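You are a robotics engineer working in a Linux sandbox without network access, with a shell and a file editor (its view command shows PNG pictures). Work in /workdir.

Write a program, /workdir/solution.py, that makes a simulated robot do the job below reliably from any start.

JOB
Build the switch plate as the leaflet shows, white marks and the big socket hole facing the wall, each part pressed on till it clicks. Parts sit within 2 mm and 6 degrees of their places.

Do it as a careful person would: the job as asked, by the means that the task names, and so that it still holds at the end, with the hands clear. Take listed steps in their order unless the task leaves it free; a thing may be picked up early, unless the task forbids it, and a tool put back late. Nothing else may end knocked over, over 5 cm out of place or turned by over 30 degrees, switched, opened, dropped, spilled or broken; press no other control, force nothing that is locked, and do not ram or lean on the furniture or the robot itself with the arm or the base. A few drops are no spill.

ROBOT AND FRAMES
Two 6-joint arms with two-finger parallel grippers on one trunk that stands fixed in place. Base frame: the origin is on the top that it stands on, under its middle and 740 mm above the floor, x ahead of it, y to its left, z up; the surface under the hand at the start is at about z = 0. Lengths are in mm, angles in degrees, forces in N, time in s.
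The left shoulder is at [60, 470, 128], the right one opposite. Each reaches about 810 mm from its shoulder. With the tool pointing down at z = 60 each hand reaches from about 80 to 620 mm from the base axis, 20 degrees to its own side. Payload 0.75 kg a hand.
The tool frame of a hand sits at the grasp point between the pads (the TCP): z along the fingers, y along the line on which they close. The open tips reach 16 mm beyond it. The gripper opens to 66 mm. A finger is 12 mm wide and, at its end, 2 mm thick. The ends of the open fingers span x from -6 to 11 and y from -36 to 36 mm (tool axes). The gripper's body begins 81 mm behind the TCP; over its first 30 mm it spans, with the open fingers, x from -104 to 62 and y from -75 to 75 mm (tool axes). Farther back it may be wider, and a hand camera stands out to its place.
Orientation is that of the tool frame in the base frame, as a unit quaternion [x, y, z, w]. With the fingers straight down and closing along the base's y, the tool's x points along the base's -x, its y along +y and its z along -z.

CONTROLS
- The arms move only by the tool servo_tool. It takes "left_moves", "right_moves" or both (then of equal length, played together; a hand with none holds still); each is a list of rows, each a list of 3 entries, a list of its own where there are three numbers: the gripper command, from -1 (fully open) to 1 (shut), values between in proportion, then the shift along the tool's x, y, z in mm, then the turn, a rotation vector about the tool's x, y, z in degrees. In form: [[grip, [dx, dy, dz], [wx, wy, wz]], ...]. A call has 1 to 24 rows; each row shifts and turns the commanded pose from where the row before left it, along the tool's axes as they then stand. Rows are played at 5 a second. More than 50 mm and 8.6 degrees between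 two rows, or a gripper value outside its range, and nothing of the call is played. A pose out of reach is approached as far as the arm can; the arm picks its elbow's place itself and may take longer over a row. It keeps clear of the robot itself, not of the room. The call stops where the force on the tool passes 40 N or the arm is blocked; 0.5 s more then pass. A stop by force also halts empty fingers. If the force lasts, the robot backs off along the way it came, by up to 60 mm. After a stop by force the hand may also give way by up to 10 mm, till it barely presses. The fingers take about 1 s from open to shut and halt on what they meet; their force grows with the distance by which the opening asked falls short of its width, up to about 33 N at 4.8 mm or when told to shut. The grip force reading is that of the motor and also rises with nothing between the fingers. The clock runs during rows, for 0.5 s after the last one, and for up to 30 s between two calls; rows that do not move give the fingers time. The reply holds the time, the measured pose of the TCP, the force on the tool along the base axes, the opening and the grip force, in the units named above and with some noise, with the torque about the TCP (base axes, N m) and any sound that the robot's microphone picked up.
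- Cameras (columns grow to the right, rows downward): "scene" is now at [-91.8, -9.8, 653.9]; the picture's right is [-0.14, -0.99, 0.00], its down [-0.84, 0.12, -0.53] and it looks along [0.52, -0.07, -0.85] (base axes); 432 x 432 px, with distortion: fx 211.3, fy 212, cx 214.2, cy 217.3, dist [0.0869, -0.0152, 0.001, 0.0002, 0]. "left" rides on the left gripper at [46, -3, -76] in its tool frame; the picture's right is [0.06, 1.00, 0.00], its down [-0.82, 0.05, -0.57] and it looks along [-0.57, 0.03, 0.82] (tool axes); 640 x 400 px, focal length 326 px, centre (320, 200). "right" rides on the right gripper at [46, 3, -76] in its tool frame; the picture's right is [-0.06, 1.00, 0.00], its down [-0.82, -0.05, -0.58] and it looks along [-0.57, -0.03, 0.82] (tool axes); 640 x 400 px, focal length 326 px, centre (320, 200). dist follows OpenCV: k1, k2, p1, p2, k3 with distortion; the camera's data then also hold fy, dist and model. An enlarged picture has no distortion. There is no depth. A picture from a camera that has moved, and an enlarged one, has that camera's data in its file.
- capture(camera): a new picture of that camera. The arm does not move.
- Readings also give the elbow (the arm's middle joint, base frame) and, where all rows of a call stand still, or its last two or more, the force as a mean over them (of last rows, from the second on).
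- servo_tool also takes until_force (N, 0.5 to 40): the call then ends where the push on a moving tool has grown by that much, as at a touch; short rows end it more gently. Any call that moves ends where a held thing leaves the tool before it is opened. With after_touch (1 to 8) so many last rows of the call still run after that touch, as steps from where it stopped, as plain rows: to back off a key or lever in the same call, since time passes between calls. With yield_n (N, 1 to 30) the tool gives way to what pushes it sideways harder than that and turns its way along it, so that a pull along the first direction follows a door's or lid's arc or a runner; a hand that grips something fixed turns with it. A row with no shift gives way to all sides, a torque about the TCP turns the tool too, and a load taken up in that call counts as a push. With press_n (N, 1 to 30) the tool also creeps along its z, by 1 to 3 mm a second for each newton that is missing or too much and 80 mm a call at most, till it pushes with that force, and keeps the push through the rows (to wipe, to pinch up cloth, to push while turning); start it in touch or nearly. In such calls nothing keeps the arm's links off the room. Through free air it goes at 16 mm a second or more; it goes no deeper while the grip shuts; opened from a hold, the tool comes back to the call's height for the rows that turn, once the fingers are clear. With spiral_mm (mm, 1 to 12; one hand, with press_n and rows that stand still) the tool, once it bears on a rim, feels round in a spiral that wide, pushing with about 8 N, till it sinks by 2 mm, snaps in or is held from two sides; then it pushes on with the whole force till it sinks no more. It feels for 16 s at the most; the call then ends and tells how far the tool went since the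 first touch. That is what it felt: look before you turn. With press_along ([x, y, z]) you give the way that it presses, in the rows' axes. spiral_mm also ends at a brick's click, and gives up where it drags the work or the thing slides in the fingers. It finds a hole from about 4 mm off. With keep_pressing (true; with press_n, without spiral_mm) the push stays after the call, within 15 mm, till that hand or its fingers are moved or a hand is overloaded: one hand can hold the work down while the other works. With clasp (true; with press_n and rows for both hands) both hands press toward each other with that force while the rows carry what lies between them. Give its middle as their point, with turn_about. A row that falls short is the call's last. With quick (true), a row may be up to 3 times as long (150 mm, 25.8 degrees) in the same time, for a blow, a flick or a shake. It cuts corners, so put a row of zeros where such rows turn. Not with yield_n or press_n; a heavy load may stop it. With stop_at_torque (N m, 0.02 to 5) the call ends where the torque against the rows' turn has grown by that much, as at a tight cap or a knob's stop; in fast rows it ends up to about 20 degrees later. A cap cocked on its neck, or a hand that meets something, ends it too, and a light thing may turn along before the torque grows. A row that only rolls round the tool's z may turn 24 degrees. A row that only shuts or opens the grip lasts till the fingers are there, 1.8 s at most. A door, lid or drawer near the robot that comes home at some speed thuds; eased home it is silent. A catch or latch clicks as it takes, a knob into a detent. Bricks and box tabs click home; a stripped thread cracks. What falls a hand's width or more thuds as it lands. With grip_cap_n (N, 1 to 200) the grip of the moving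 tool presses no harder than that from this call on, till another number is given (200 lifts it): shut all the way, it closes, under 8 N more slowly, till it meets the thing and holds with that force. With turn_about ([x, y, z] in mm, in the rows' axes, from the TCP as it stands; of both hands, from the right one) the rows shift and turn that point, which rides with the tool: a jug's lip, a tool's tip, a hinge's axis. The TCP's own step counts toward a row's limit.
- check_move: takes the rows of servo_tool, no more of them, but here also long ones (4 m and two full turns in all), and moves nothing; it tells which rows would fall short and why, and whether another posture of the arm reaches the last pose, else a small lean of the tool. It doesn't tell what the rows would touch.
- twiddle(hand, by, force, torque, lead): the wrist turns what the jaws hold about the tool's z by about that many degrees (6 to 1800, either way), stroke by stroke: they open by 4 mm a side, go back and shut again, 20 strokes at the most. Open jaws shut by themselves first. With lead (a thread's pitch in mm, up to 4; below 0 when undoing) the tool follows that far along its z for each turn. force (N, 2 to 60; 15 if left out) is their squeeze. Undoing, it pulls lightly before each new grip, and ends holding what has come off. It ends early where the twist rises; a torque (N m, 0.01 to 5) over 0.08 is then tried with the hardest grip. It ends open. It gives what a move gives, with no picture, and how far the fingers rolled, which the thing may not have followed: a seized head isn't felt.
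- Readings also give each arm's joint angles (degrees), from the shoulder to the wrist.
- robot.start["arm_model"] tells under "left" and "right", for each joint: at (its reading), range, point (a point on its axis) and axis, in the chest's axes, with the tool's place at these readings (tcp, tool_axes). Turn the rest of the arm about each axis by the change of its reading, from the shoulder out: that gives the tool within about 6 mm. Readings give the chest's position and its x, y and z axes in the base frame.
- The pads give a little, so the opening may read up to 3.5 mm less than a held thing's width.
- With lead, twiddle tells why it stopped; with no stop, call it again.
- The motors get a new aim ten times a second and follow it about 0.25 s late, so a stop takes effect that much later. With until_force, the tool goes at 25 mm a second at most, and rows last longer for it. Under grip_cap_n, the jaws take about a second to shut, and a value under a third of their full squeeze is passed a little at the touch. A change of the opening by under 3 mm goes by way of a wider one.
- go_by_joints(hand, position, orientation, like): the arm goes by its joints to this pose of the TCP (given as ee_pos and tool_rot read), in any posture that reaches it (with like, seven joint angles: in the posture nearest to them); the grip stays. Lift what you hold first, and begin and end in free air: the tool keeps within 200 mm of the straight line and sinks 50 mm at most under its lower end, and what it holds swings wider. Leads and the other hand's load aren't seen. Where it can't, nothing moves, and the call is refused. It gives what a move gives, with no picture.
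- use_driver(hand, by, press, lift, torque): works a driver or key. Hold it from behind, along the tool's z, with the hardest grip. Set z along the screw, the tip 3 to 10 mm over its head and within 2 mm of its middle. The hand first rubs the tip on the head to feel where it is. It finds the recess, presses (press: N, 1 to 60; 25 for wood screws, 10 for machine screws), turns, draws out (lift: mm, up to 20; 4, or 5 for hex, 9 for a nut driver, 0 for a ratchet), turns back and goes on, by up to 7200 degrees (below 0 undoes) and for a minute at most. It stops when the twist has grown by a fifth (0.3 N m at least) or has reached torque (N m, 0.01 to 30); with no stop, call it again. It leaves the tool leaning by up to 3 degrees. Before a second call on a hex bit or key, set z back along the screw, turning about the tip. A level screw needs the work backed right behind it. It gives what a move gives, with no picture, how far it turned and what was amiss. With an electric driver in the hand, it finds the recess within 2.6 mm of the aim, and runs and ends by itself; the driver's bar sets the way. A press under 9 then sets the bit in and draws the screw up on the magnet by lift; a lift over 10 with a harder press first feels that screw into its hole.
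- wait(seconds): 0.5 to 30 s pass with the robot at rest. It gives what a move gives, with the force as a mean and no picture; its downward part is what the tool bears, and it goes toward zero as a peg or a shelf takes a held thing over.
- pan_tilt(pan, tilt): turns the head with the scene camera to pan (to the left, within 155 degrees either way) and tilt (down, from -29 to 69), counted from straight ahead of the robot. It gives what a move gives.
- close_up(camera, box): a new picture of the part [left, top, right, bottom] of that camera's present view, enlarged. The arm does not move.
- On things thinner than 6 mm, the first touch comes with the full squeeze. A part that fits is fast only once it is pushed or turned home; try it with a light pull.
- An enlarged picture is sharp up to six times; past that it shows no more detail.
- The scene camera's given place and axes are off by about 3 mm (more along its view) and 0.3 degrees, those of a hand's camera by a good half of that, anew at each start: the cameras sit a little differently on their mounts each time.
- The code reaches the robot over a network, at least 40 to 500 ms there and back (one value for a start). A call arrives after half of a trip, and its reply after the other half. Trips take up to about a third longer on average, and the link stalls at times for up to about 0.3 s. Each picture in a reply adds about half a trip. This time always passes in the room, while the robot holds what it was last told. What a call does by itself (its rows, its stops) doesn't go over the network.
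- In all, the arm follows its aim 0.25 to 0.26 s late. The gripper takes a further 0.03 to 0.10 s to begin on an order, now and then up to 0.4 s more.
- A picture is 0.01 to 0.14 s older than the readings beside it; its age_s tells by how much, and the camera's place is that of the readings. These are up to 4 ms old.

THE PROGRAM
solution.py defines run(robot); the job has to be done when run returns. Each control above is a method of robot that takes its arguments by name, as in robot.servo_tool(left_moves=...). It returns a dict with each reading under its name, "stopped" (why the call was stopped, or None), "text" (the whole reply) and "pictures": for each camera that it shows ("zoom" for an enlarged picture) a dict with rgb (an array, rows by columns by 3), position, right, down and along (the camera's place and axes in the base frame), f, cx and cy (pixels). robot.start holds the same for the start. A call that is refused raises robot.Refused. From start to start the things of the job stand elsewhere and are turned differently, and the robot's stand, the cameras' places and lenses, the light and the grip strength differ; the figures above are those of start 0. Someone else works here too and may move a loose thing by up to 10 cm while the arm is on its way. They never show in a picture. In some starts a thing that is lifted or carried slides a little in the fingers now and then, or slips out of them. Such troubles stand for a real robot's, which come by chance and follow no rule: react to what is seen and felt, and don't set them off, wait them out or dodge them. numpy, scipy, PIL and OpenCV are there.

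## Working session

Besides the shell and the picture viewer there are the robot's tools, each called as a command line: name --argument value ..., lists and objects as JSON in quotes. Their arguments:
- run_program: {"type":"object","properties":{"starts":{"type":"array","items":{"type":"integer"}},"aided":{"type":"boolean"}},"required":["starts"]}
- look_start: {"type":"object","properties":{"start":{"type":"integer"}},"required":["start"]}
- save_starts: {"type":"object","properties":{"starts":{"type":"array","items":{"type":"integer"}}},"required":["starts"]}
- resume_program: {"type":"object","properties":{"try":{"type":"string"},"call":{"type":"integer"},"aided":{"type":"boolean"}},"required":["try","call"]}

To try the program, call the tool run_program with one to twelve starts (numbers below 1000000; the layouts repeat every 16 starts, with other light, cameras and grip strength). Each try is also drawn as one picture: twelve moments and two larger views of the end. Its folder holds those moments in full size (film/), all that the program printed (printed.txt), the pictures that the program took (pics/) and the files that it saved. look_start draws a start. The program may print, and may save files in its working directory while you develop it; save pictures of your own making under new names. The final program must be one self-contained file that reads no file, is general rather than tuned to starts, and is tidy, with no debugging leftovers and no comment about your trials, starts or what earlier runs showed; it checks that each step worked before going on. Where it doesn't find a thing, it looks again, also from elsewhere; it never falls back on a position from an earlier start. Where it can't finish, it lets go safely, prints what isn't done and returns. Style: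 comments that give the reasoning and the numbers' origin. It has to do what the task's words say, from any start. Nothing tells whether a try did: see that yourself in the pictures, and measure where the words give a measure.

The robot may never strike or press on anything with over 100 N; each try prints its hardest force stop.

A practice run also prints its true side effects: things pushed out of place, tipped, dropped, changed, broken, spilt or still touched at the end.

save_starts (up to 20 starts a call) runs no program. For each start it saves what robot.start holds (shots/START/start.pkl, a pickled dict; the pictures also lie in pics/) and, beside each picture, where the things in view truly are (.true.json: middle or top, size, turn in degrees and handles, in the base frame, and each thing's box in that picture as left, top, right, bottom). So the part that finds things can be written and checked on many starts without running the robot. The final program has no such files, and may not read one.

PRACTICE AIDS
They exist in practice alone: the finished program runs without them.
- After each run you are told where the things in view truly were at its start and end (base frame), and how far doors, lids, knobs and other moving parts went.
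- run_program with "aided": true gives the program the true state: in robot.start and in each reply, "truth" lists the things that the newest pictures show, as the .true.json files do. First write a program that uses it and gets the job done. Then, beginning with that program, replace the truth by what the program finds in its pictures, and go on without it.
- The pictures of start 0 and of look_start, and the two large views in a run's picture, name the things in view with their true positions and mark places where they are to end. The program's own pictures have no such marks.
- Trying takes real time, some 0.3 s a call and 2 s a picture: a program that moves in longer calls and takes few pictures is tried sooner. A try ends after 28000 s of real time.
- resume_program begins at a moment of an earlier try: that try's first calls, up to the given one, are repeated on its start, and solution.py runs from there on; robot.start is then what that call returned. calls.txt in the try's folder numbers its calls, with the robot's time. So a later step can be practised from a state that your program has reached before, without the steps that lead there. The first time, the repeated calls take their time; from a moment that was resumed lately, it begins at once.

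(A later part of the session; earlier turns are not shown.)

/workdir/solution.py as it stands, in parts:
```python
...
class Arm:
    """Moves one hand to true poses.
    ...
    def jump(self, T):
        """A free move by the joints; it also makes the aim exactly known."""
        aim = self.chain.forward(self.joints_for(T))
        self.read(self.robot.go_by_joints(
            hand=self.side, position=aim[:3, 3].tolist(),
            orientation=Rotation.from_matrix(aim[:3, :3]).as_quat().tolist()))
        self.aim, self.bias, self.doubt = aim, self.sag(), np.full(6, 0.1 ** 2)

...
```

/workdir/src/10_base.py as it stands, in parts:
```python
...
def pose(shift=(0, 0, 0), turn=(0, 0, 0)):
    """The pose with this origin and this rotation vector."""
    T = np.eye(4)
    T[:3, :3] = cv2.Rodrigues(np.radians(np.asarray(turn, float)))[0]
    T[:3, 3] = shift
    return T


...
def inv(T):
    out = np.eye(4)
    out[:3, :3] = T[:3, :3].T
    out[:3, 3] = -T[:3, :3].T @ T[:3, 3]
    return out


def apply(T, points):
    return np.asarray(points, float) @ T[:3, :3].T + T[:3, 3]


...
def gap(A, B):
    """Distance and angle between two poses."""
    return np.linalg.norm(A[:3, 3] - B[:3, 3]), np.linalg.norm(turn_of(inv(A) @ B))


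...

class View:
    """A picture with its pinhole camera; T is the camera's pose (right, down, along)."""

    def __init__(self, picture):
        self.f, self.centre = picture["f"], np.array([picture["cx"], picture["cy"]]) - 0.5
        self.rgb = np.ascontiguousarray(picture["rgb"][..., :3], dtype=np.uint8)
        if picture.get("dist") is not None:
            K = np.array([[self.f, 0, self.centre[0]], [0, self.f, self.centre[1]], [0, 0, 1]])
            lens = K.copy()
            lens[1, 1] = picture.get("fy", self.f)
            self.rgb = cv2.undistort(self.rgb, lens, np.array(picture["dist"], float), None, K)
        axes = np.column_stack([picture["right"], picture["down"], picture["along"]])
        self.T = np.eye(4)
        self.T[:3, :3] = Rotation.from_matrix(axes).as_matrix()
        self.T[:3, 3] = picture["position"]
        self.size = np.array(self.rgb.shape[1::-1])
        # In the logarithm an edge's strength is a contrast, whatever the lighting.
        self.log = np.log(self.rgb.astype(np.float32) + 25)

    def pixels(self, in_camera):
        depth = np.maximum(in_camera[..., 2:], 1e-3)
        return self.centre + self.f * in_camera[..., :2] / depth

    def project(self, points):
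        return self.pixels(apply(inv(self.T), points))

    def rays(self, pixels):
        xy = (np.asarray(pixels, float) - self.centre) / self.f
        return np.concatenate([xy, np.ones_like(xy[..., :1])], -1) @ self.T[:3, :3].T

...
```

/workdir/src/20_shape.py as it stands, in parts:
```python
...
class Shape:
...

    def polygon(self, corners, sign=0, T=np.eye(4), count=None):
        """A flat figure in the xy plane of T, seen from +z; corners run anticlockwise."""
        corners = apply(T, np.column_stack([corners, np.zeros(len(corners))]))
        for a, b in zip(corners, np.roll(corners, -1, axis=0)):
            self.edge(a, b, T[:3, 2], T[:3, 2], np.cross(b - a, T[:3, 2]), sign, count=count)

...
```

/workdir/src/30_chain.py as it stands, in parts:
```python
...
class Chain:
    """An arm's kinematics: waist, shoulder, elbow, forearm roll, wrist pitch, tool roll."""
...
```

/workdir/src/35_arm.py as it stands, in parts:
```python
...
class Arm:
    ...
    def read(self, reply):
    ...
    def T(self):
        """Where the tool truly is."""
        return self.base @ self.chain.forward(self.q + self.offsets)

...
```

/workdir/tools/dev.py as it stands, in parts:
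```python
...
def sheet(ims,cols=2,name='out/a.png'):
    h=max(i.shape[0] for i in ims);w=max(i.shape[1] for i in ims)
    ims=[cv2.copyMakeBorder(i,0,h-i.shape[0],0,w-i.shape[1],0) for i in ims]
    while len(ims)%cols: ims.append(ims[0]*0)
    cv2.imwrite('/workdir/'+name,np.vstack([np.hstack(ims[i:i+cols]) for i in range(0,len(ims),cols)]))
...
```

View /workdir/out/a.png

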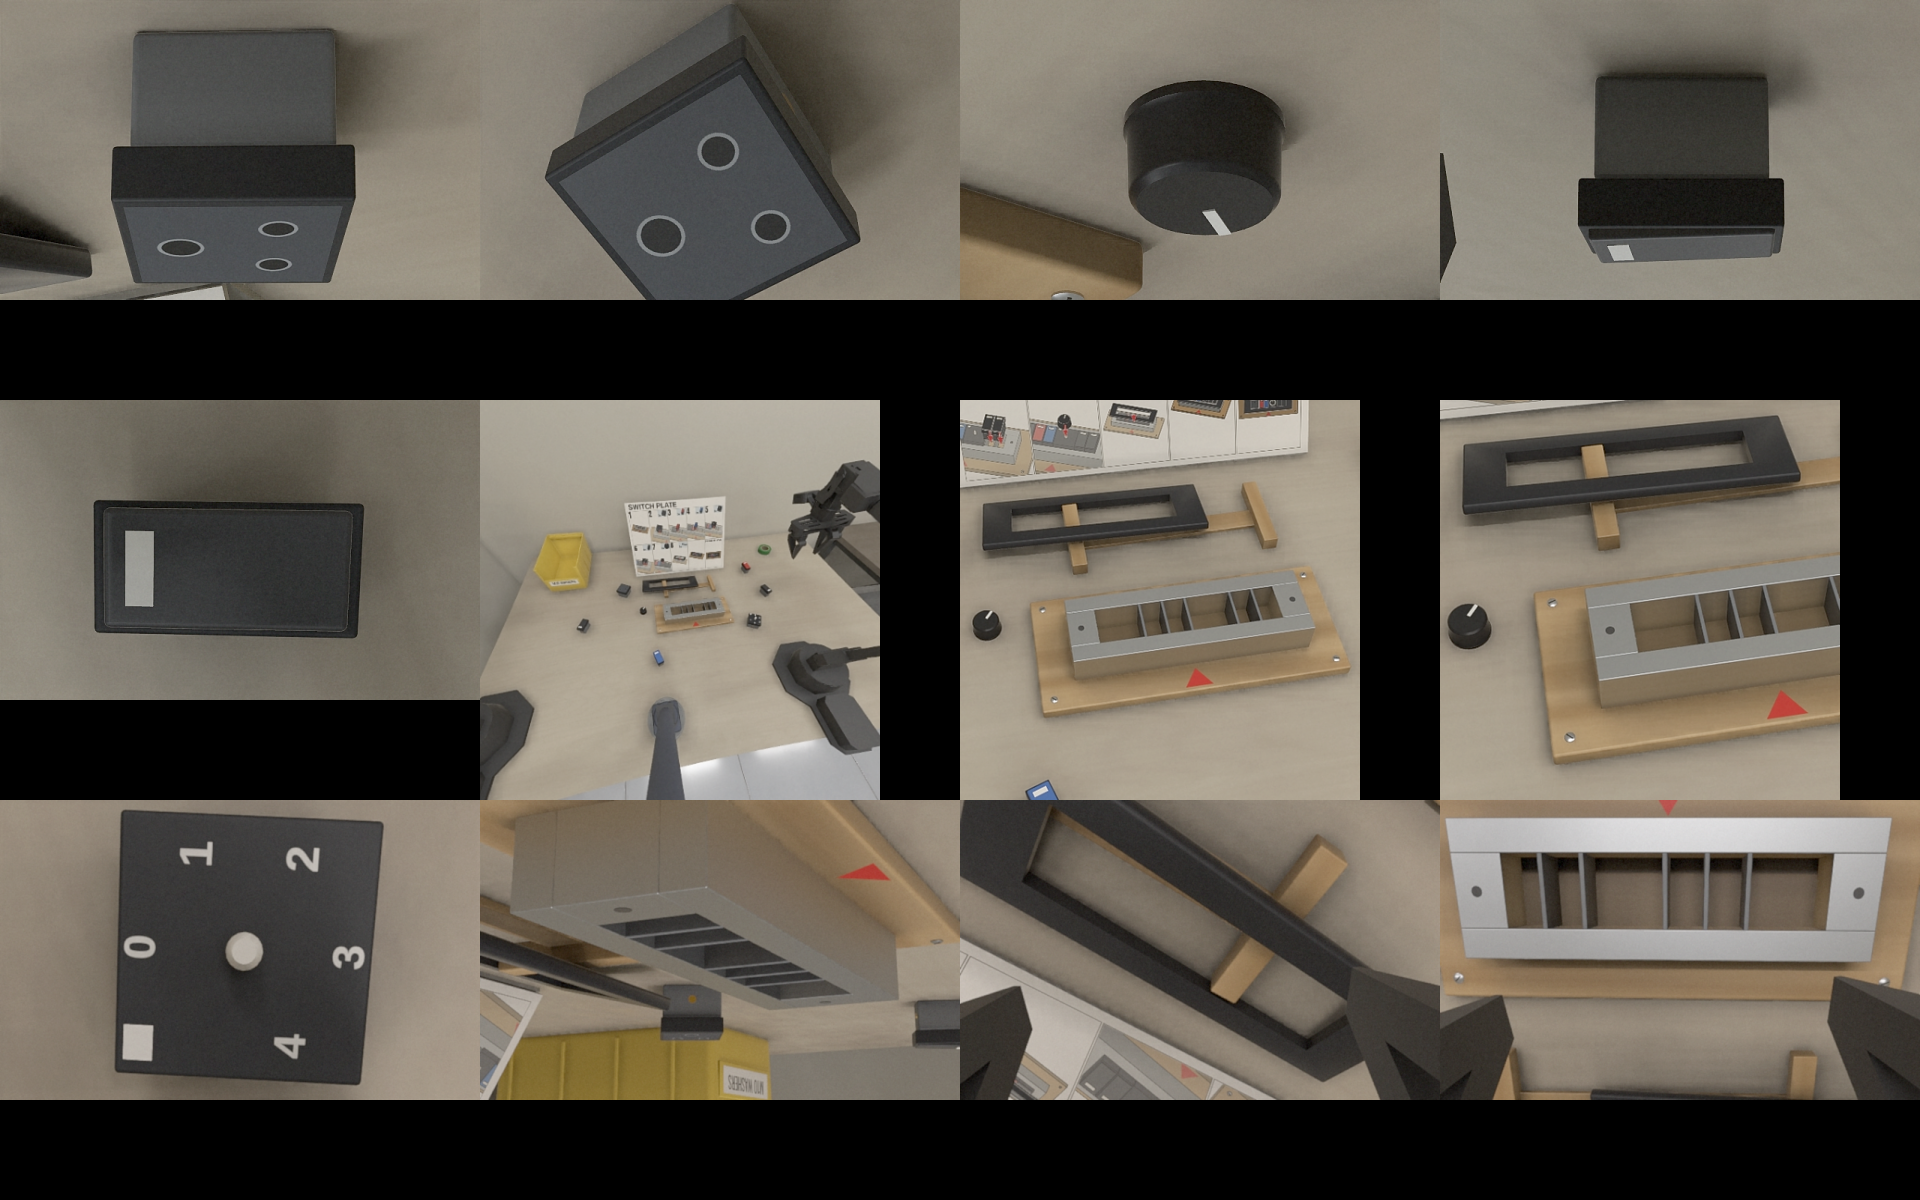

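```bash
cd /workdir && cat > /tmp/a.py <<'E'
exec(open('/workdir/tools/dev.py').read())
for s in range(16):
    d=pickle.load(open(f'shots/{s}/start.pkl','rb'))
    p=d['pictures']['scene']; print(s,{k:v for k,v in p.items() if k in('f','fy','cx','cy','dist','model')},list(d['pictures']), [k for k in d['pictures']['right'] if k in('dist','model')])
print(d.keys()); print(d['arm_model']['right']['range'])
c=Chain(d,'right'); print(c.shoulder,c.upper,c.fore,c.hand,c.crook,c.mirror)
L=pickle.load(open('runs/006_start0/log.pkl','rb'))
print({k:v for k,v in L[14][3].items() if k!='rgb'})
print(L[14][2].keys()); print(L[14][2]['text'])
E
python3 /tmp/a.py; sed -n 36,42p runs/006_start0/calls.txt; ls runs/006_start0
```

```text
0 {'f': 211.3, 'cx': 214.2, 'cy': 217.3, 'fy': 212.0, 'dist': array([ 0.09, -0.02,  0.  ,  0.  ,  0.  ]), 'model': 'radial'} ['scene', 'right', 'left'] []
1 {'f': 177.4, 'cx': 214.2, 'cy': 217.3, 'fy': 178.0, 'dist': array([ 0.09, -0.02,  0.  ,  0.  ,  0.  ]), 'model': 'radial'} ['scene', 'right', 'left'] []
2 {'f': 168.3, 'cx': 214.2, 'cy': 217.3, 'fy': 168.8, 'dist': array([ 0.09, -0.02,  0.  ,  0.  ,  0.  ]), 'model': 'radial'} ['scene', 'right', 'left'] []
3 {'f': 165.2, 'cx': 214.2, 'cy': 217.3, 'fy': 165.7, 'dist': array([ 0.09, -0.02,  0.  ,  0.  ,  0.  ]), 'model': 'radial'} ['scene', 'right', 'left'] []
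4 {'f': 175.1, 'cx': 214.2, 'cy': 217.3, 'fy': 175.7, 'dist': array([ 0.09, -0.02,  0.  ,  0.  ,  0.  ]), 'model': 'radial'} ['scene', 'right', 'left'] []
5 {'f': 181.5, 'cx': 214.2, 'cy': 217.3, 'fy': 182.1, 'dist': array([ 0.09, -0.02,  0.  ,  0.  ,  0.  ]), 'model': 'radial'} ['scene', 'right', 'left'] []
6 {'f': 176.9, 'cx': 214.2, 'cy': 217.3, 'fy': 177.5, 'dist': array([ 0.09, -0.02,  0.  ,  0.  ,  0.  ]), 'model': 'radial'} ['scene', 'right', 'left'] []
7 {'f': 169.2, 'cx': 214.2, 'cy': 217.3, 'fy': 169.8, 'dist': array([ 0.09, -0.02,  0.  ,  0.  ,  0.  ]), 'model': 'radial'} ['scene', 'right', 'left'] []
8 {'f': 213.2, 'cx': 214.2, 'cy': 217.3, 'fy': 214.0, 'dist': array([ 0.09, -0.02,  0.  ,  0.  ,  0.  ]), 'model': 'radial'} ['scene', 'right', 'left'] []
9 {'f': 171.1, 'cx': 214.2, 'cy': 217.3, 'fy': 171.6, 'dist': array([ 0.09, -0.02,  0.  ,  0.  ,  0.  ]), 'model': 'radial'} ['scene', 'right', 'left'] []
10 {'f': 151.8, 'cx': 214.2, 'cy': 217.3, 'fy': 152.3, 'dist': array([ 0.09, -0.02,  0.  ,  0.  ,  0.  ]), 'model': 'radial'} ['scene', 'right', 'left'] []
11 {'f': 162.2, 'cx': 214.2, 'cy': 217.3, 'fy': 162.8, 'dist': array([ 0.09, -0.02,  0.  ,  0.  ,  0.  ]), 'model': 'radial'} ['scene', 'right', 'left'] []
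12 {'f': 163.8, 'cx': 214.2, 'cy': 217.3, 'fy': 164.3, 'dist': array([ 0.09, -0.02,  0.  ,  0.  ,  0.  ]), 'model': 'radial'} ['scene', 'right', 'left'] []
13 {'f': 206.2, 'cx': 214.2, 'cy': 217.3, 'fy': 206.9, 'dist': array([ 0.09, -0.02,  0.  ,  0.  ,  0.  ]), 'model': 'radial'} ['scene', 'right', 'left'] []
14 {'f': 166.0, 'cx': 214.2, 'cy': 217.3, 'fy': 166.5, 'dist': array([ 0.09, -0.02,  0.  ,  0.  ,  0.  ]), 'model': 'radial'} ['scene', 'right', 'left'] []
15 {'f': 174.5, 'cx': 214.2, 'cy': 217.3, 'fy': 175.1, 'dist': array([ 0.09, -0.02,  0.  ,  0.  ,  0.  ]), 'model': 'radial'} ['scene', 'right', 'left'] []
dict_keys(['stopped', 'text', 'time', 'left_ee_pos', 'left_tool_rot', 'left_wrist_force', 'left_moment', 'left_width', 'left_finger_force', 'left_joint angles', 'left_elbow', 'right_ee_pos', 'right_tool_rot', 'right_wrist_force', 'right_moment', 'right_width', 'right_finger_force', 'right_joint angles', 'right_elbow', 'chest position', 'chest axes', 'head pan, tilt', 'pictures', 'arm_model'])
[[-175.0, 175.0], [-104.0, 70.0], [0.0, 0.0], [2.0, 178.0], [-175.0, 175.0], [-105.0, 126.0], [-175.0, 175.0]]
[  60.1 -470.   128. ] 305.90683222183844 299.98708305525423 199.71932805815266 11.223696721268645 1.0
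{'position': array([-86.1, -13.1, 661.4]), 'right': array([-0.17, -0.98,  0.  ]), 'down': array([-0.78,  0.14, -0.61]), 'along': array([ 0.61, -0.11, -0.79]), 'f': 1270.8, 'cx': 258.9, 'cy': 182.0, 'age_s': 0.041}
36 48.0 s wait
37 48.3 s capture
38 48.7 s close_up
39 51.4 s go_by_joints
40 53.2 s wait
41 53.5 s capture
42 54.0 s close_up
calls.txt
film
film.png
log.pkl
pics
printed.txt
solution.pyTraceback (most recent call last):
  File "/tmp/a.py", line 9, in <module>
    print(L[14][2].keys()); print(L[14][2]['text'])
          ^^^^^^^^^^^^^
AttributeError: 'NoneType' object has no attribute 'keys'
```

```bash
cd /workdir && python3 - <<'E'
import re
s=open('src/10_base.py').read()
s=s.replace('''        if picture.get("dist") is not None:
            K = np.array([[self.f, 0, self.centre[0]], [0, self.f, self.centre[1]], [0, 0, 1]])
            lens = K.copy()
            lens[1, 1] = picture.get("fy", self.f)
            self.rgb = cv2.undistort(self.rgb, lens, np.array(picture["dist"], float), None, K)
''','''        self.size = np.array(self.rgb.shape[1::-1])
        K = np.array([[self.f, 0, self.centre[0]], [0, self.f, self.centre[1]], [0, 0, 1]])
        self.lens, self.dist = K.copy(), picture.get("dist")
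        self.lens[1, 1] = picture.get("fy", self.f)
        if self.dist is not None:
            self.dist = np.array(self.dist, float)
            maps = cv2.initUndistortRectifyMap(self.lens, self.dist, None, K, self.size.tolist(),
                                               cv2.CV_32FC1)
            self.rgb = cv2.remap(self.rgb, *maps, cv2.INTER_LINEAR, borderMode=cv2.BORDER_REPLICATE)
''')
s=s.replace('''        self.size = np.array(self.rgb.shape[1::-1])
        # In the''','''        # In the''')
s=s.rstrip()+'''

    def close_up(self, robot, camera, points):
        """A new picture of this view's camera, enlarged around the points (six times at most)."""
        pixels = cv2.projectPoints(apply(inv(self.T), points), np.zeros(3), np.zeros(3),
                                   self.lens, self.dist)[0][:, 0]
        low, high = np.clip([pixels.min(axis=0), pixels.max(axis=0)], 0, self.size)
        size = np.ceil(self.size * np.clip(np.max((high - low) / self.size), 1 / 6, 1))
        corner = np.round(np.clip((low + high - size) / 2, 0, self.size - size))
        box = np.concatenate([corner, corner + size]).astype(int).tolist()
        view = View(robot.close_up(camera=camera, box=box)["pictures"]["zoom"])
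        view.T = self.T
        return view

'''
s=s.replace('''class View:''','''def corners(low, high):
    return np.array(list(itertools.product(*zip(low, high))), float)


class View:''')
open('src/10_base.py','w').write(s)
E
sed -i 's/def polygon(self, corners, sign/def polygon(self, points, sign/; s/seen from +z; corners run/seen from +z; points run/; s/corners = apply(T, np.column_stack(\[corners, np.zeros(len(corners))\]))/points = apply(T, np.column_stack([points, np.zeros(len(points))]))/; s/for a, b in zip(corners, np.roll(corners, -1, axis=0))/for a, b in zip(points, np.roll(points, -1, axis=0))/' src/20_shape.py
cat > /tmp/exp.py <<'E'
import pickle
def ori(yaw,tilt,p=(0,0,0)): return pose(p,(0,0,yaw))@pose(turn=(0,180-tilt,0))
def run(robot):
    L,R=Arm(robot,'left'),Arm(robot,'right')
    L.jump(ori(0,0,[300,470,250])); R.jump(ori(0,0,[300,-470,250]))
    robot.pan_tilt(pan=-10,tilt=55)
    p=robot.capture(camera='scene')['pictures']['scene']; v=View(p)
    log=[(None,p)]
    g=np.array([(x,y,z) for x in range(-20,780,20) for y in range(-660,560,20) for z in (0,)]+[(800,y,280) for y in range(-400,150,20)])
    px=cv2.projectPoints(apply(inv(v.T),g),np.zeros(3),np.zeros(3),v.lens,v.dist)[0][:,0]
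    for i,j in sorted({tuple(t) for t in np.clip(px//72,0,5).astype(int).tolist()}):
        box=[72*i,72*j,72*i+72,72*j+72]
        log.append((box,robot.close_up(camera='scene',box=box)['pictures']['zoom']))
    print(len(log))
    pickle.dump(log,open('log.pkl','wb'))
E
cat src/[0-9]*.py /tmp/exp.py > solution.py
```

```text
(no output)
```

run_program --starts '[32,33,34,35,36,37,38,39]' --aided true

```text
start 32: the program ran to its end; ended at 17 s after 28 calls; force stops 0; side effects: none; picture: runs/012_start32/film.png
truly, at the start (base frame, mm): socket module middle [497.0, 118.0, 18.0], turned 152.0 degrees; red switch module middle [548.0, -449.0, 19.0], turned -82.0 degrees; blue switch module middle [174.0, 5.0, 19.0], turned -71.0 degrees; fan regulator module middle [261.0, -369.0, 23.0], turned -115.0 degrees; black switch module middle [345.0, 262.0, 19.0], turned 69.0 degrees; black switch module middle [398.0, -478.0, 19.0], turned 107.0 degrees; fan knob middle [387.0, 46.0, 8.0], turned -125.0 degrees; cover plate middle [511.0, -81.0, 15.0], turned -92.0 degrees; cover rest middle [488.0, -162.0, 8.0], turned -90.0 degrees; switch plate leaflet middle [682.0, -147.0, 133.0], turned -91.0 degrees; parts bin middle [670.0, 350.0, 63.0], turned -90.0 degrees
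truly, at the end (base frame, mm): socket module middle [497.0, 118.0, 18.0], turned 152.0 degrees; red switch module middle [548.0, -449.0, 19.0], turned -82.0 degrees; blue switch module middle [174.0, 5.0, 19.0], turned -71.0 degrees; fan regulator module middle [261.0, -369.0, 23.0], turned -115.0 degrees; black switch module middle [345.0, 262.0, 19.0], turned 69.0 degrees; black switch module middle [398.0, -478.0, 19.0], turned 107.0 degrees; fan knob middle [387.0, 46.0, 8.0], turned -125.0 degrees; cover plate middle [511.0, -81.0, 15.0], turned -92.0 degrees; cover rest middle [488.0, -162.0, 8.0], turned -90.0 degrees; parts bin middle [670.0, 350.0, 63.0], turned -90.0 degrees
25

start 33: the program ran to its end; ended at 14 s after 21 calls; force stops 0; side effects: none; picture: runs/012_start33/film.png
truly, at the start (base frame, mm): socket module middle [504.0, 162.0, 18.0], turned -174.0 degrees; red switch module middle [448.0, -357.0, 19.0], turned 42.0 degrees; blue switch module middle [170.0, 203.0, 19.0], turned -3.0 degrees; fan regulator module middle [247.0, -474.0, 23.0], turned 167.0 degrees; black switch module middle [352.0, 140.0, 19.0], turned -42.0 degrees; black switch module middle [223.0, -349.0, 19.0], turned 52.0 degrees; fan knob middle [355.0, 46.0, 8.0], turned 94.0 degrees; cover plate middle [479.0, -13.0, 19.0], turned 77.0 degrees; cover rest middle [498.0, -143.0, 8.0], turned -88.0 degrees; switch plate leaflet middle [671.0, -161.0, 133.0], turned -92.0 degrees
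truly, at the end (base frame, mm): socket module middle [504.0, 162.0, 18.0], turned -174.0 degrees; red switch module middle [448.0, -357.0, 19.0], turned 42.0 degrees; blue switch module middle [170.0, 203.0, 19.0], turned -3.0 degrees; fan regulator module middle [247.0, -474.0, 23.0], turned 167.0 degrees; black switch module middle [352.0, 140.0, 19.0], turned -42.0 degrees; black switch module middle [223.0, -349.0, 19.0], turned 52.0 degrees; fan knob middle [355.0, 46.0, 8.0], turned 94.0 degrees; cover plate middle [479.0, -13.0, 19.0], turned 77.0 degrees; parts bin middle [670.0, 350.0, 63.0], turned -90.0 degrees
18

start 34: the program ran to its end; ended at 9 s after 20 calls; force stops 0; side effects: none; picture: runs/012_start34/film.png
truly, at the start (base frame, mm): socket module middle [577.0, 148.0, 18.0], turned 81.0 degrees; red switch module middle [495.0, -282.0, 19.0], turned 138.0 degrees; blue switch module middle [206.0, 91.0, 19.0], turned 9.0 degrees; fan regulator module middle [453.0, -420.0, 23.0], turned 2.0 degrees; black switch module middle [197.0, -125.0, 19.0], turned 9.0 degrees; black switch module middle [355.0, -429.0, 19.0], turned -156.0 degrees; fan knob middle [327.0, 125.0, 8.0], turned -70.0 degrees; cover plate middle [480.0, -50.0, 20.0], turned 97.0 degrees; cover rest middle [524.0, -73.0, 8.0], turned -88.0 degrees; switch plate leaflet middle [721.0, -148.0, 133.0], turned -87.0 degrees
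truly, at the end (base frame, mm): socket module middle [577.0, 148.0, 18.0], turned 81.0 degrees; red switch module middle [495.0, -282.0, 19.0], turned 138.0 degrees; blue switch module middle [206.0, 91.0, 19.0], turned 9.0 degrees; fan regulator module middle [453.0, -420.0, 23.0], turned 2.0 degrees; black switch module middle [197.0, -125.0, 19.0], turned 9.0 degrees; black switch module middle [355.0, -429.0, 19.0], turned -156.0 degrees; fan knob middle [327.0, 125.0, 8.0], turned -70.0 degrees; cover plate middle [480.0, -50.0, 20.0], turned 97.0 degrees
17

start 35: the program ran to its end; ended at 7 s after 25 calls; force stops 0; side effects: none; picture: runs/012_start35/film.png
truly, at the start (base frame, mm): socket module middle [400.0, 104.0, 18.0], turned -37.0 degrees; red switch module middle [78.0, -237.0, 19.0], turned 108.0 degrees; blue switch module middle [139.0, 36.0, 19.0], turned -47.0 degrees; fan regulator module middle [343.0, -409.0, 23.0], turned -38.0 degrees; black switch module middle [99.0, -174.0, 19.0], turned 90.0 degrees; black switch module middle [224.0, -506.0, 19.0], turned -6.0 degrees; fan knob middle [169.0, 101.0, 8.0], turned 149.0 degrees; cover plate middle [443.0, -96.0, 21.0], turned -96.0 degrees; cover rest middle [443.0, -96.0, 8.0], turned -96.0 degrees; switch plate leaflet middle [622.0, -143.0, 133.0], turned -89.0 degrees; parts bin middle [620.0, 350.0, 63.0], turned -90.0 degrees
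truly, at the end (base frame, mm): socket module middle [400.0, 104.0, 18.0], turned -37.0 degrees; red switch module middle [78.0, -237.0, 19.0], turned 108.0 degrees; blue switch module middle [139.0, 36.0, 19.0], turned -47.0 degrees; fan regulator module middle [343.0, -409.0, 23.0], turned -38.0 degrees; black switch module middle [99.0, -174.0, 19.0], turned 90.0 degrees; black switch module middle [224.0, -506.0, 19.0], turned -6.0 degrees; fan knob middle [169.0, 101.0, 8.0], turned 149.0 degrees; cover plate middle [443.0, -96.0, 21.0], turned -96.0 degrees; parts bin middle [620.0, 350.0, 63.0], turned -90.0 degrees; insulating tape middle [620.0, -600.0, 10.0], turned -90.0 degrees
22

start 36: the program ran to its end; ended at 15 s after 21 calls; force stops 0; side effects: none; picture: runs/012_start36/film.png
truly, at the start (base frame, mm): socket module middle [485.0, 82.0, 18.0], turned -52.0 degrees; red switch module middle [573.0, -486.0, 19.0], turned -63.0 degrees; blue switch module middle [184.0, -69.0, 19.0], turned -126.0 degrees; fan regulator module middle [253.0, -172.0, 23.0], turned -102.0 degrees; black switch module middle [484.0, 207.0, 19.0], turned 116.0 degrees; black switch module middle [310.0, -386.0, 19.0], turned 15.0 degrees; fan knob middle [285.0, 95.0, 8.0], turned -35.0 degrees; cover plate middle [490.0, -99.0, 19.0], turned -91.0 degrees; cover rest middle [534.0, -154.0, 8.0], turned -90.0 degrees; switch plate leaflet middle [711.0, -169.0, 133.0], turned -85.0 degrees
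truly, at the end (base frame, mm): socket module middle [485.0, 82.0, 18.0], turned -52.0 degrees; red switch module middle [573.0, -486.0, 19.0], turned -63.0 degrees; blue switch module middle [184.0, -69.0, 19.0], turned -126.0 degrees; fan regulator module middle [253.0, -172.0, 23.0], turned -102.0 degrees; black switch module middle [484.0, 207.0, 19.0], turned 116.0 degrees; black switch module middle [310.0, -386.0, 19.0], turned 15.0 degrees; fan knob middle [285.0, 95.0, 8.0], turned -35.0 degrees; cover plate middle [490.0, -99.0, 19.0], turned -91.0 degrees
18

start 37: the program ran to its end; ended at 18 s after 28 calls; force stops 0; side effects: none; picture: runs/012_start37/film.png
truly, at the start (base frame, mm): socket module middle [640.0, 178.0, 18.0], turned 167.0 degrees; red switch module middle [361.0, -275.0, 19.0], turned 118.0 degrees; blue switch module middle [276.0, 107.0, 19.0], turned -81.0 degrees; fan regulator module middle [329.0, -364.0, 23.0], turned -9.0 degrees; black switch module middle [553.0, 65.0, 19.0], turned 119.0 degrees; black switch module middle [400.0, -427.0, 19.0], turned 120.0 degrees; fan knob middle [334.0, 246.0, 8.0], turned 166.0 degrees; cover plate middle [534.0, -112.0, 21.0], turned -93.0 degrees; cover rest middle [534.0, -112.0, 8.0], turned -93.0 degrees; switch plate leaflet middle [699.0, -146.0, 133.0], turned -90.0 degrees
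truly, at the end (base frame, mm): socket module middle [640.0, 178.0, 18.0], turned 167.0 degrees; red switch module middle [361.0, -275.0, 19.0], turned 118.0 degrees; blue switch module middle [276.0, 107.0, 19.0], turned -81.0 degrees; fan regulator module middle [329.0, -364.0, 23.0], turned -9.0 degrees; black switch module middle [553.0, 65.0, 19.0], turned 119.0 degrees; black switch module middle [400.0, -427.0, 19.0], turned 120.0 degrees; fan knob middle [334.0, 246.0, 8.0], turned 166.0 degrees; cover plate middle [534.0, -112.0, 21.0], turned -93.0 degrees
25

start 38: the program ran to its end; ended at 9 s after 25 calls; force stops 0; side effects: none; picture: runs/012_start38/film.png
truly, at the start (base frame, mm): socket module middle [440.0, 110.0, 18.0], turned -50.0 degrees; red switch module middle [398.0, -367.0, 19.0], turned 102.0 degrees; blue switch module middle [206.0, -198.0, 19.0], turned -76.0 degrees; fan regulator module middle [233.0, -349.0, 23.0], turned -38.0 degrees; black switch module middle [193.0, -88.0, 19.0], turned -15.0 degrees; black switch module middle [401.0, -451.0, 19.0], turned 124.0 degrees; fan knob middle [326.0, 200.0, 8.0], turned 149.0 degrees; cover plate middle [481.0, -100.0, 17.0], turned 81.0 degrees; cover rest middle [483.0, -147.0, 8.0], turned -93.0 degrees; switch plate leaflet middle [663.0, -95.0, 133.0], turned -89.0 degrees
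truly, at the end (base frame, mm): socket module middle [440.0, 110.0, 18.0], turned -50.0 degrees; red switch module middle [398.0, -367.0, 19.0], turned 102.0 degrees; blue switch module middle [206.0, -198.0, 19.0], turned -76.0 degrees; fan regulator module middle [233.0, -349.0, 23.0], turned -38.0 degrees; black switch module middle [193.0, -88.0, 19.0], turned -15.0 degrees; black switch module middle [401.0, -451.0, 19.0], turned 124.0 degrees; fan knob middle [326.0, 200.0, 8.0], turned 149.0 degrees; cover plate middle [481.0, -100.0, 17.0], turned 81.0 degrees; cover rest middle [483.0, -147.0, 8.0], turned -93.0 degrees; parts bin middle [670.0, 350.0, 63.0], turned -90.0 degrees
22

start 39: the program ran to its end; ended at 9 s after 28 calls; force stops 0; side effects: none; picture: runs/012_start39/film.png
truly, at the start (base frame, mm): socket module middle [118.0, 85.0, 18.0], turned -3.0 degrees; red switch module middle [196.0, -157.0, 19.0], turned 133.0 degrees; blue switch module middle [516.0, 78.0, 19.0], turned 47.0 degrees; fan regulator module middle [504.0, -349.0, 23.0], turned 69.0 degrees; black switch module middle [250.0, 230.0, 19.0], turned 109.0 degrees; black switch module middle [294.0, -267.0, 19.0], turned 96.0 degrees; fan knob middle [192.0, 9.0, 8.0], turned -45.0 degrees; cover plate middle [504.0, -109.0, 21.0], turned -99.0 degrees; cover rest middle [524.0, -99.0, 8.0], turned -90.0 degrees; parts bin middle [720.0, 400.0, 63.0], turned -90.0 degrees
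truly, at the end (base frame, mm): socket module middle [118.0, 85.0, 18.0], turned -3.0 degrees; red switch module middle [196.0, -157.0, 19.0], turned 133.0 degrees; blue switch module middle [516.0, 78.0, 19.0], turned 47.0 degrees; fan regulator module middle [504.0, -349.0, 23.0], turned 69.0 degrees; black switch module middle [250.0, 230.0, 19.0], turned 109.0 degrees; black switch module middle [294.0, -267.0, 19.0], turned 96.0 degrees; fan knob middle [192.0, 9.0, 8.0], turned -45.0 degrees; cover plate middle [504.0, -109.0, 21.0], turned -99.0 degrees
25
```

run_program --starts '[40,41,42,43,44,45,46,47]' --aided true

```text
start 40: the program ran to its end; ended at 6 s after 28 calls; force stops 0; side effects: none; picture: runs/013_start40/film.png
truly, at the start (base frame, mm): socket module middle [474.0, 62.0, 18.0], turned 53.0 degrees; red switch module middle [286.0, -542.0, 19.0], turned 139.0 degrees; blue switch module middle [455.0, 203.0, 19.0], turned 92.0 degrees; fan regulator module middle [553.0, -370.0, 23.0], turned 68.0 degrees; black switch module middle [267.0, -67.0, 19.0], turned -104.0 degrees; black switch module middle [413.0, -464.0, 19.0], turned -65.0 degrees; fan knob middle [402.0, 64.0, 8.0], turned -146.0 degrees; cover plate middle [310.0, -283.0, 12.0], turned 126.0 degrees; cover rest middle [535.0, -150.0, 8.0], turned -90.0 degrees; switch plate leaflet middle [732.0, -202.0, 133.0], turned -90.0 degrees; parts bin middle [720.0, 350.0, 63.0], turned -90.0 degrees
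truly, at the end (base frame, mm): socket module middle [474.0, 62.0, 18.0], turned 53.0 degrees; red switch module middle [286.0, -542.0, 19.0], turned 139.0 degrees; blue switch module middle [455.0, 203.0, 19.0], turned 92.0 degrees; fan regulator module middle [553.0, -370.0, 23.0], turned 68.0 degrees; black switch module middle [267.0, -67.0, 19.0], turned -104.0 degrees; black switch module middle [413.0, -464.0, 19.0], turned -65.0 degrees; fan knob middle [402.0, 64.0, 8.0], turned -146.0 degrees; cover plate middle [310.0, -283.0, 12.0], turned 126.0 degrees
25

start 41: the program ran to its end; ended at 16 s after 25 calls; force stops 0; side effects: none; picture: runs/013_start41/film.png
truly, at the start (base frame, mm): socket module middle [53.0, -112.0, 18.0], turned -93.0 degrees; red switch module middle [91.0, -267.0, 19.0], turned 103.0 degrees; blue switch module middle [222.0, 107.0, 19.0], turned 45.0 degrees; fan regulator module middle [120.0, -186.0, 23.0], turned 35.0 degrees; black switch module middle [113.0, 27.0, 19.0], turned 119.0 degrees; black switch module middle [295.0, -301.0, 19.0], turned 38.0 degrees; fan knob middle [391.0, 182.0, 8.0], turned 26.0 degrees; cover plate middle [374.0, -21.0, 19.0], turned -79.0 degrees; cover rest middle [376.0, -91.0, 8.0], turned -91.0 degrees; switch plate leaflet middle [582.0, -84.0, 133.0], turned -91.0 degrees; parts bin middle [570.0, 400.0, 63.0], turned -90.0 degrees
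truly, at the end (base frame, mm): socket module middle [53.0, -112.0, 18.0], turned -93.0 degrees; red switch module middle [91.0, -267.0, 19.0], turned 103.0 degrees; blue switch module middle [222.0, 107.0, 19.0], turned 45.0 degrees; fan regulator module middle [120.0, -186.0, 23.0], turned 35.0 degrees; black switch module middle [113.0, 27.0, 19.0], turned 119.0 degrees; black switch module middle [295.0, -301.0, 19.0], turned 38.0 degrees; fan knob middle [391.0, 182.0, 8.0], turned 26.0 degrees; cover plate middle [374.0, -21.0, 19.0], turned -79.0 degrees; parts bin middle [570.0, 400.0, 63.0], turned -90.0 degrees; insulating tape middle [570.0, -550.0, 10.0], turned -90.0 degrees
22

start 42: the program ran to its end; ended at 10 s after 21 calls; force stops 0; side effects: none; picture: runs/013_start42/film.png
truly, at the start (base frame, mm): socket module middle [480.0, 308.0, 18.0], turned -50.0 degrees; red switch module middle [432.0, -330.0, 19.0], turned -169.0 degrees; blue switch module middle [307.0, 183.0, 19.0], turned 154.0 degrees; fan regulator module middle [368.0, -416.0, 23.0], turned 96.0 degrees; black switch module middle [425.0, 151.0, 19.0], turned 166.0 degrees; black switch module middle [210.0, -482.0, 19.0], turned -18.0 degrees; fan knob middle [215.0, 208.0, 8.0], turned -79.0 degrees; cover plate middle [476.0, -28.0, 21.0], turned -82.0 degrees; insulating tape middle [670.0, -550.0, 10.0], turned -90.0 degrees
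truly, at the end (base frame, mm): socket module middle [480.0, 308.0, 18.0], turned -50.0 degrees; red switch module middle [432.0, -330.0, 19.0], turned -169.0 degrees; blue switch module middle [307.0, 183.0, 19.0], turned 154.0 degrees; fan regulator module middle [368.0, -416.0, 23.0], turned 96.0 degrees; black switch module middle [425.0, 151.0, 19.0], turned 166.0 degrees; black switch module middle [210.0, -482.0, 19.0], turned -18.0 degrees; fan knob middle [215.0, 208.0, 8.0], turned -79.0 degrees; cover plate middle [476.0, -28.0, 21.0], turned -82.0 degrees; parts bin middle [670.0, 400.0, 63.0], turned -90.0 degrees; insulating tape middle [670.0, -550.0, 10.0], turned -90.0 degrees
18

start 43: the program ran to its end; ended at 6 s after 28 calls; force stops 0; side effects: none; picture: runs/013_start43/film.png
truly, at the start (base frame, mm): socket module middle [417.0, 120.0, 18.0], turned 7.0 degrees; red switch module middle [264.0, -69.0, 19.0], turned 95.0 degrees; blue switch module middle [179.0, 51.0, 19.0], turned -66.0 degrees; fan regulator module middle [341.0, -500.0, 23.0], turned -172.0 degrees; black switch module middle [227.0, -129.0, 19.0], turned -159.0 degrees; black switch module middle [221.0, -317.0, 19.0], turned 158.0 degrees; fan knob middle [296.0, 45.0, 8.0], turned -98.0 degrees; cover plate middle [407.0, -330.0, 12.0], turned -14.0 degrees; cover rest middle [522.0, -147.0, 8.0], turned -90.0 degrees; switch plate leaflet middle [702.0, -93.0, 133.0], turned -88.0 degrees
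truly, at the end (base frame, mm): socket module middle [417.0, 120.0, 18.0], turned 7.0 degrees; red switch module middle [264.0, -69.0, 19.0], turned 95.0 degrees; blue switch module middle [179.0, 51.0, 19.0], turned -66.0 degrees; fan regulator module middle [341.0, -500.0, 23.0], turned -172.0 degrees; black switch module middle [227.0, -129.0, 19.0], turned -159.0 degrees; black switch module middle [221.0, -317.0, 19.0], turned 158.0 degrees; fan knob middle [296.0, 45.0, 8.0], turned -98.0 degrees; cover plate middle [407.0, -330.0, 12.0], turned -14.0 degrees
25

start 44: the program ran to its end; ended at 5 s after 25 calls; force stops 0; side effects: none; picture: runs/013_start44/film.png
truly, at the start (base frame, mm): socket module middle [307.0, 136.0, 18.0], turned -19.0 degrees; red switch module middle [156.0, -201.0, 19.0], turned 45.0 degrees; blue switch module middle [408.0, 125.0, 19.0], turned -72.0 degrees; fan regulator module middle [111.0, -120.0, 23.0], turned -76.0 degrees; black switch module middle [49.0, 249.0, 19.0], turned -163.0 degrees; black switch module middle [462.0, -268.0, 19.0], turned -15.0 degrees; fan knob middle [114.0, 307.0, 8.0], turned 97.0 degrees; cover plate middle [350.0, -98.0, 15.0], turned 88.0 degrees; insulating tape middle [570.0, -500.0, 10.0], turned -90.0 degrees; parts bin middle [570.0, 450.0, 63.0], turned -90.0 degrees
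truly, at the end (base frame, mm): socket module middle [307.0, 136.0, 18.0], turned -19.0 degrees; red switch module middle [156.0, -201.0, 19.0], turned 45.0 degrees; blue switch module middle [408.0, 125.0, 19.0], turned -72.0 degrees; fan regulator module middle [111.0, -120.0, 23.0], turned -76.0 degrees; black switch module middle [49.0, 249.0, 19.0], turned -163.0 degrees; black switch module middle [462.0, -268.0, 19.0], turned -15.0 degrees; fan knob middle [114.0, 307.0, 8.0], turned 97.0 degrees; cover plate middle [350.0, -98.0, 15.0], turned 88.0 degrees; parts bin middle [570.0, 450.0, 63.0], turned -90.0 degrees; insulating tape middle [570.0, -500.0, 10.0], turned -90.0 degrees
22

start 45: the program ran to its end; ended at 18 s after 27 calls; force stops 0; side effects: none; picture: runs/013_start45/film.png
truly, at the start (base frame, mm): socket module middle [272.0, -102.0, 18.0], turned -34.0 degrees; red switch module middle [279.0, -224.0, 19.0], turned 48.0 degrees; blue switch module middle [242.0, 94.0, 19.0], turned -113.0 degrees; fan regulator module middle [471.0, -391.0, 23.0], turned 54.0 degrees; black switch module middle [343.0, 139.0, 19.0], turned 146.0 degrees; black switch module middle [345.0, -315.0, 19.0], turned 108.0 degrees; fan knob middle [482.0, 203.0, 8.0], turned -153.0 degrees; cover plate middle [512.0, 33.0, 15.0], turned 81.0 degrees; cover rest middle [532.0, -139.0, 8.0], turned -84.0 degrees; switch plate leaflet middle [731.0, -93.0, 133.0], turned -91.0 degrees
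truly, at the end (base frame, mm): socket module middle [272.0, -102.0, 18.0], turned -34.0 degrees; red switch module middle [279.0, -224.0, 19.0], turned 48.0 degrees; blue switch module middle [242.0, 94.0, 19.0], turned -113.0 degrees; fan regulator module middle [471.0, -391.0, 23.0], turned 54.0 degrees; black switch module middle [343.0, 139.0, 19.0], turned 146.0 degrees; black switch module middle [345.0, -315.0, 19.0], turned 108.0 degrees; fan knob middle [482.0, 203.0, 8.0], turned -153.0 degrees; cover plate middle [512.0, 33.0, 15.0], turned 81.0 degrees
24

start 46: the program ran to its end; ended at 13 s after 21 calls; force stops 0; side effects: none; picture: runs/013_start46/film.png
truly, at the start (base frame, mm): socket module middle [352.0, 113.0, 18.0], turned -155.0 degrees; red switch module middle [449.0, -450.0, 19.0], turned -154.0 degrees; blue switch module middle [466.0, 145.0, 19.0], turned -158.0 degrees; fan regulator module middle [470.0, -382.0, 23.0], turned -170.0 degrees; black switch module middle [579.0, 63.0, 19.0], turned 44.0 degrees; black switch module middle [433.0, -314.0, 19.0], turned -101.0 degrees; fan knob middle [286.0, 40.0, 8.0], turned 11.0 degrees; cover plate middle [206.0, -51.0, 5.0], turned -63.0 degrees; cover rest middle [535.0, -100.0, 8.0], turned -90.0 degrees; switch plate leaflet middle [713.0, -211.0, 133.0], turned -95.0 degrees
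truly, at the end (base frame, mm): socket module middle [352.0, 113.0, 18.0], turned -155.0 degrees; red switch module middle [449.0, -450.0, 19.0], turned -154.0 degrees; blue switch module middle [466.0, 145.0, 19.0], turned -158.0 degrees; fan regulator module middle [470.0, -382.0, 23.0], turned -170.0 degrees; black switch module middle [579.0, 63.0, 19.0], turned 44.0 degrees; black switch module middle [433.0, -314.0, 19.0], turned -101.0 degrees; fan knob middle [286.0, 40.0, 8.0], turned 11.0 degrees; cover plate middle [206.0, -51.0, 5.0], turned -63.0 degrees
18

start 47: the program ran to its end; ended at 9 s after 27 calls; force stops 0; side effects: none; picture: runs/013_start47/film.png
truly, at the start (base frame, mm): socket module middle [369.0, 146.0, 18.0], turned 83.0 degrees; red switch module middle [245.0, -77.0, 19.0], turned 47.0 degrees; blue switch module middle [160.0, -116.0, 19.0], turned -89.0 degrees; fan regulator module middle [429.0, -401.0, 23.0], turned 50.0 degrees; black switch module middle [489.0, 135.0, 19.0], turned 24.0 degrees; black switch module middle [201.0, -212.0, 19.0], turned 44.0 degrees; fan knob middle [250.0, 160.0, 8.0], turned -131.0 degrees; cover plate middle [466.0, -167.0, 17.0], turned 90.0 degrees; cover rest middle [468.0, -132.0, 8.0], turned -91.0 degrees; switch plate leaflet middle [658.0, -125.0, 133.0], turned -94.0 degrees
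truly, at the end (base frame, mm): socket module middle [369.0, 146.0, 18.0], turned 83.0 degrees; red switch module middle [245.0, -77.0, 19.0], turned 47.0 degrees; blue switch module middle [160.0, -116.0, 19.0], turned -89.0 degrees; fan regulator module middle [429.0, -401.0, 23.0], turned 50.0 degrees; black switch module middle [489.0, 135.0, 19.0], turned 24.0 degrees; black switch module middle [201.0, -212.0, 19.0], turned 44.0 degrees; fan knob middle [250.0, 160.0, 8.0], turned -131.0 degrees; cover plate middle [466.0, -167.0, 17.0], turned 90.0 degrees; parts bin middle [670.0, 350.0, 63.0], turned -90.0 degrees; cover rest middle [468.0, -132.0, 8.0], turned -91.0 degrees
24
```

```bash
cd /workdir && cat > tools/fake.py <<'E'
class Fake:
    """scene camera replay from tiles"""
    def __init__(self,s):
        self.log=pickle.load(open(f'/workdir/runs/012_start{32+s}/log.pkl','rb')); self.start=pickle.load(open(f'/workdir/shots/{s}/start.pkl','rb'))
        self.truth=json.load(open(f'/workdir/shots/{s}/pics/000_scene.true.json'))['things']; self.n=0
    def pan_tilt(self,**k): return {}
    def capture(self,camera): return {'pictures':{'scene':self.log[0][1]}}
    def render(self,f,c,size):
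        b=View(self.log[0][1]); out=None
        for v in [b]+[View(p) for _,p in self.log[1:]]:
            s=f/v.f; M=np.array([[s,0,c[0]-s*v.centre[0]],[0,s,c[1]-s*v.centre[1]]])
            src=v.rgb if s>.8 else cv2.GaussianBlur(v.rgb,(0,0),.4/s)
            im=cv2.warpAffine(src,M,size,flags=cv2.INTER_CUBIC,borderMode=cv2.BORDER_REPLICATE); m=cv2.warpAffine(np.ones(v.rgb.shape[:2],np.uint8),M,size,flags=cv2.INTER_NEAREST)>0
            if out is None: out=im
            else: out[m]=im[m]
        return out
    def close_up(self,camera,box):
        self.n+=1; b=View(self.log[0][1]); box=np.array(box,float); z=432/(box[2]-box[0])
        xy=cv2.undistortPoints(((box[:2]+box[2:])/2-.5)[None,None],b.lens,b.dist)[0,0]; f=b.f*z; c=215.5-f*xy
        p=dict(self.log[1][1]); p.update(f=f,cx=c[0]+.5,cy=c[1]+.5,rgb=self.render(f,c,(432,432)))
        return {'pictures':{'zoom':p}}
E
cat > /tmp/a.py <<'E'
exec(open('/workdir/tools/dev.py').read()); exec(open('/workdir/tools/fake.py').read())
r=Fake(0); b=View(r.log[0][1])
for box,p in r.log[1:8]:
    v=View(p); pt=v.T[:3,3]+v.rays(np.array([[-.5,-.5],[215.5,215.5],[431.5,431.5]]))*500
    print(box,round(v.f/b.f,2),gap(v.T,b.T)[1].round(2),(cv2.projectPoints(apply(inv(b.T),pt),np.zeros(3),np.zeros(3),b.lens,b.dist)[0][:,0]+.5).ravel())
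ims=[];ims2=[]
for s in range(16):
    r=Fake(s); b=View(r.log[0][1])
    t=[t for t in r.truth if 'leaflet' in t['name']]; c=t[0]['centre'] if t else {10:[680,-130,133],12:[580,-130,133]}[s]
    xy=(b.project(np.array(c))-b.centre)/b.f; f=900
    ims.append(r.render(f,np.array([250,190])-f*xy,(500,380))[...,::-1])
    ims2.append(r.render(330,np.array([320,190]),(640,400))[...,::-1])
sheet(ims,4); sheet([ims2[i] for i in (1,5,8,9,11,12,13,14,10)],3,'out/b.png')
E
python3 /tmp/a.py
```

```text
[0, 144, 72, 216] 6.29 0.0 [ -3.96 141.82  36.93 179.7   75.72 216.  ]
[0, 216, 72, 288] 6.28 0.0 [ -2.74 215.98  36.94 252.33  74.67 287.93]
[0, 288, 72, 360] 6.35 0.0 [ -1.41 288.04  36.76 323.88  73.48 359.96]
[0, 360, 72, 432] 6.54 0.0 [  0.03 359.77  36.41 395.58  72.   432.24]
[72, 72, 144, 144] 6.26 0.0 [ 69.03  68.92 108.42 108.46 145.73 145.9 ]
[72, 144, 144, 216] 6.14 0.0 [ 69.76 142.26 108.79 179.91 145.77 216.05]
[72, 216, 144, 288] 6.14 0.0 [ 70.89 216.   108.75 252.15 145.08 288.02]Traceback (most recent call last):
  File "/tmp/a.py", line 8, in <module>
    r=Fake(s); b=View(r.log[0][1])
  File "<string>", line 4, in __init__
FileNotFoundError: [Errno 2] No such file or directory: '/workdir/runs/012_start40/log.pkl'
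```

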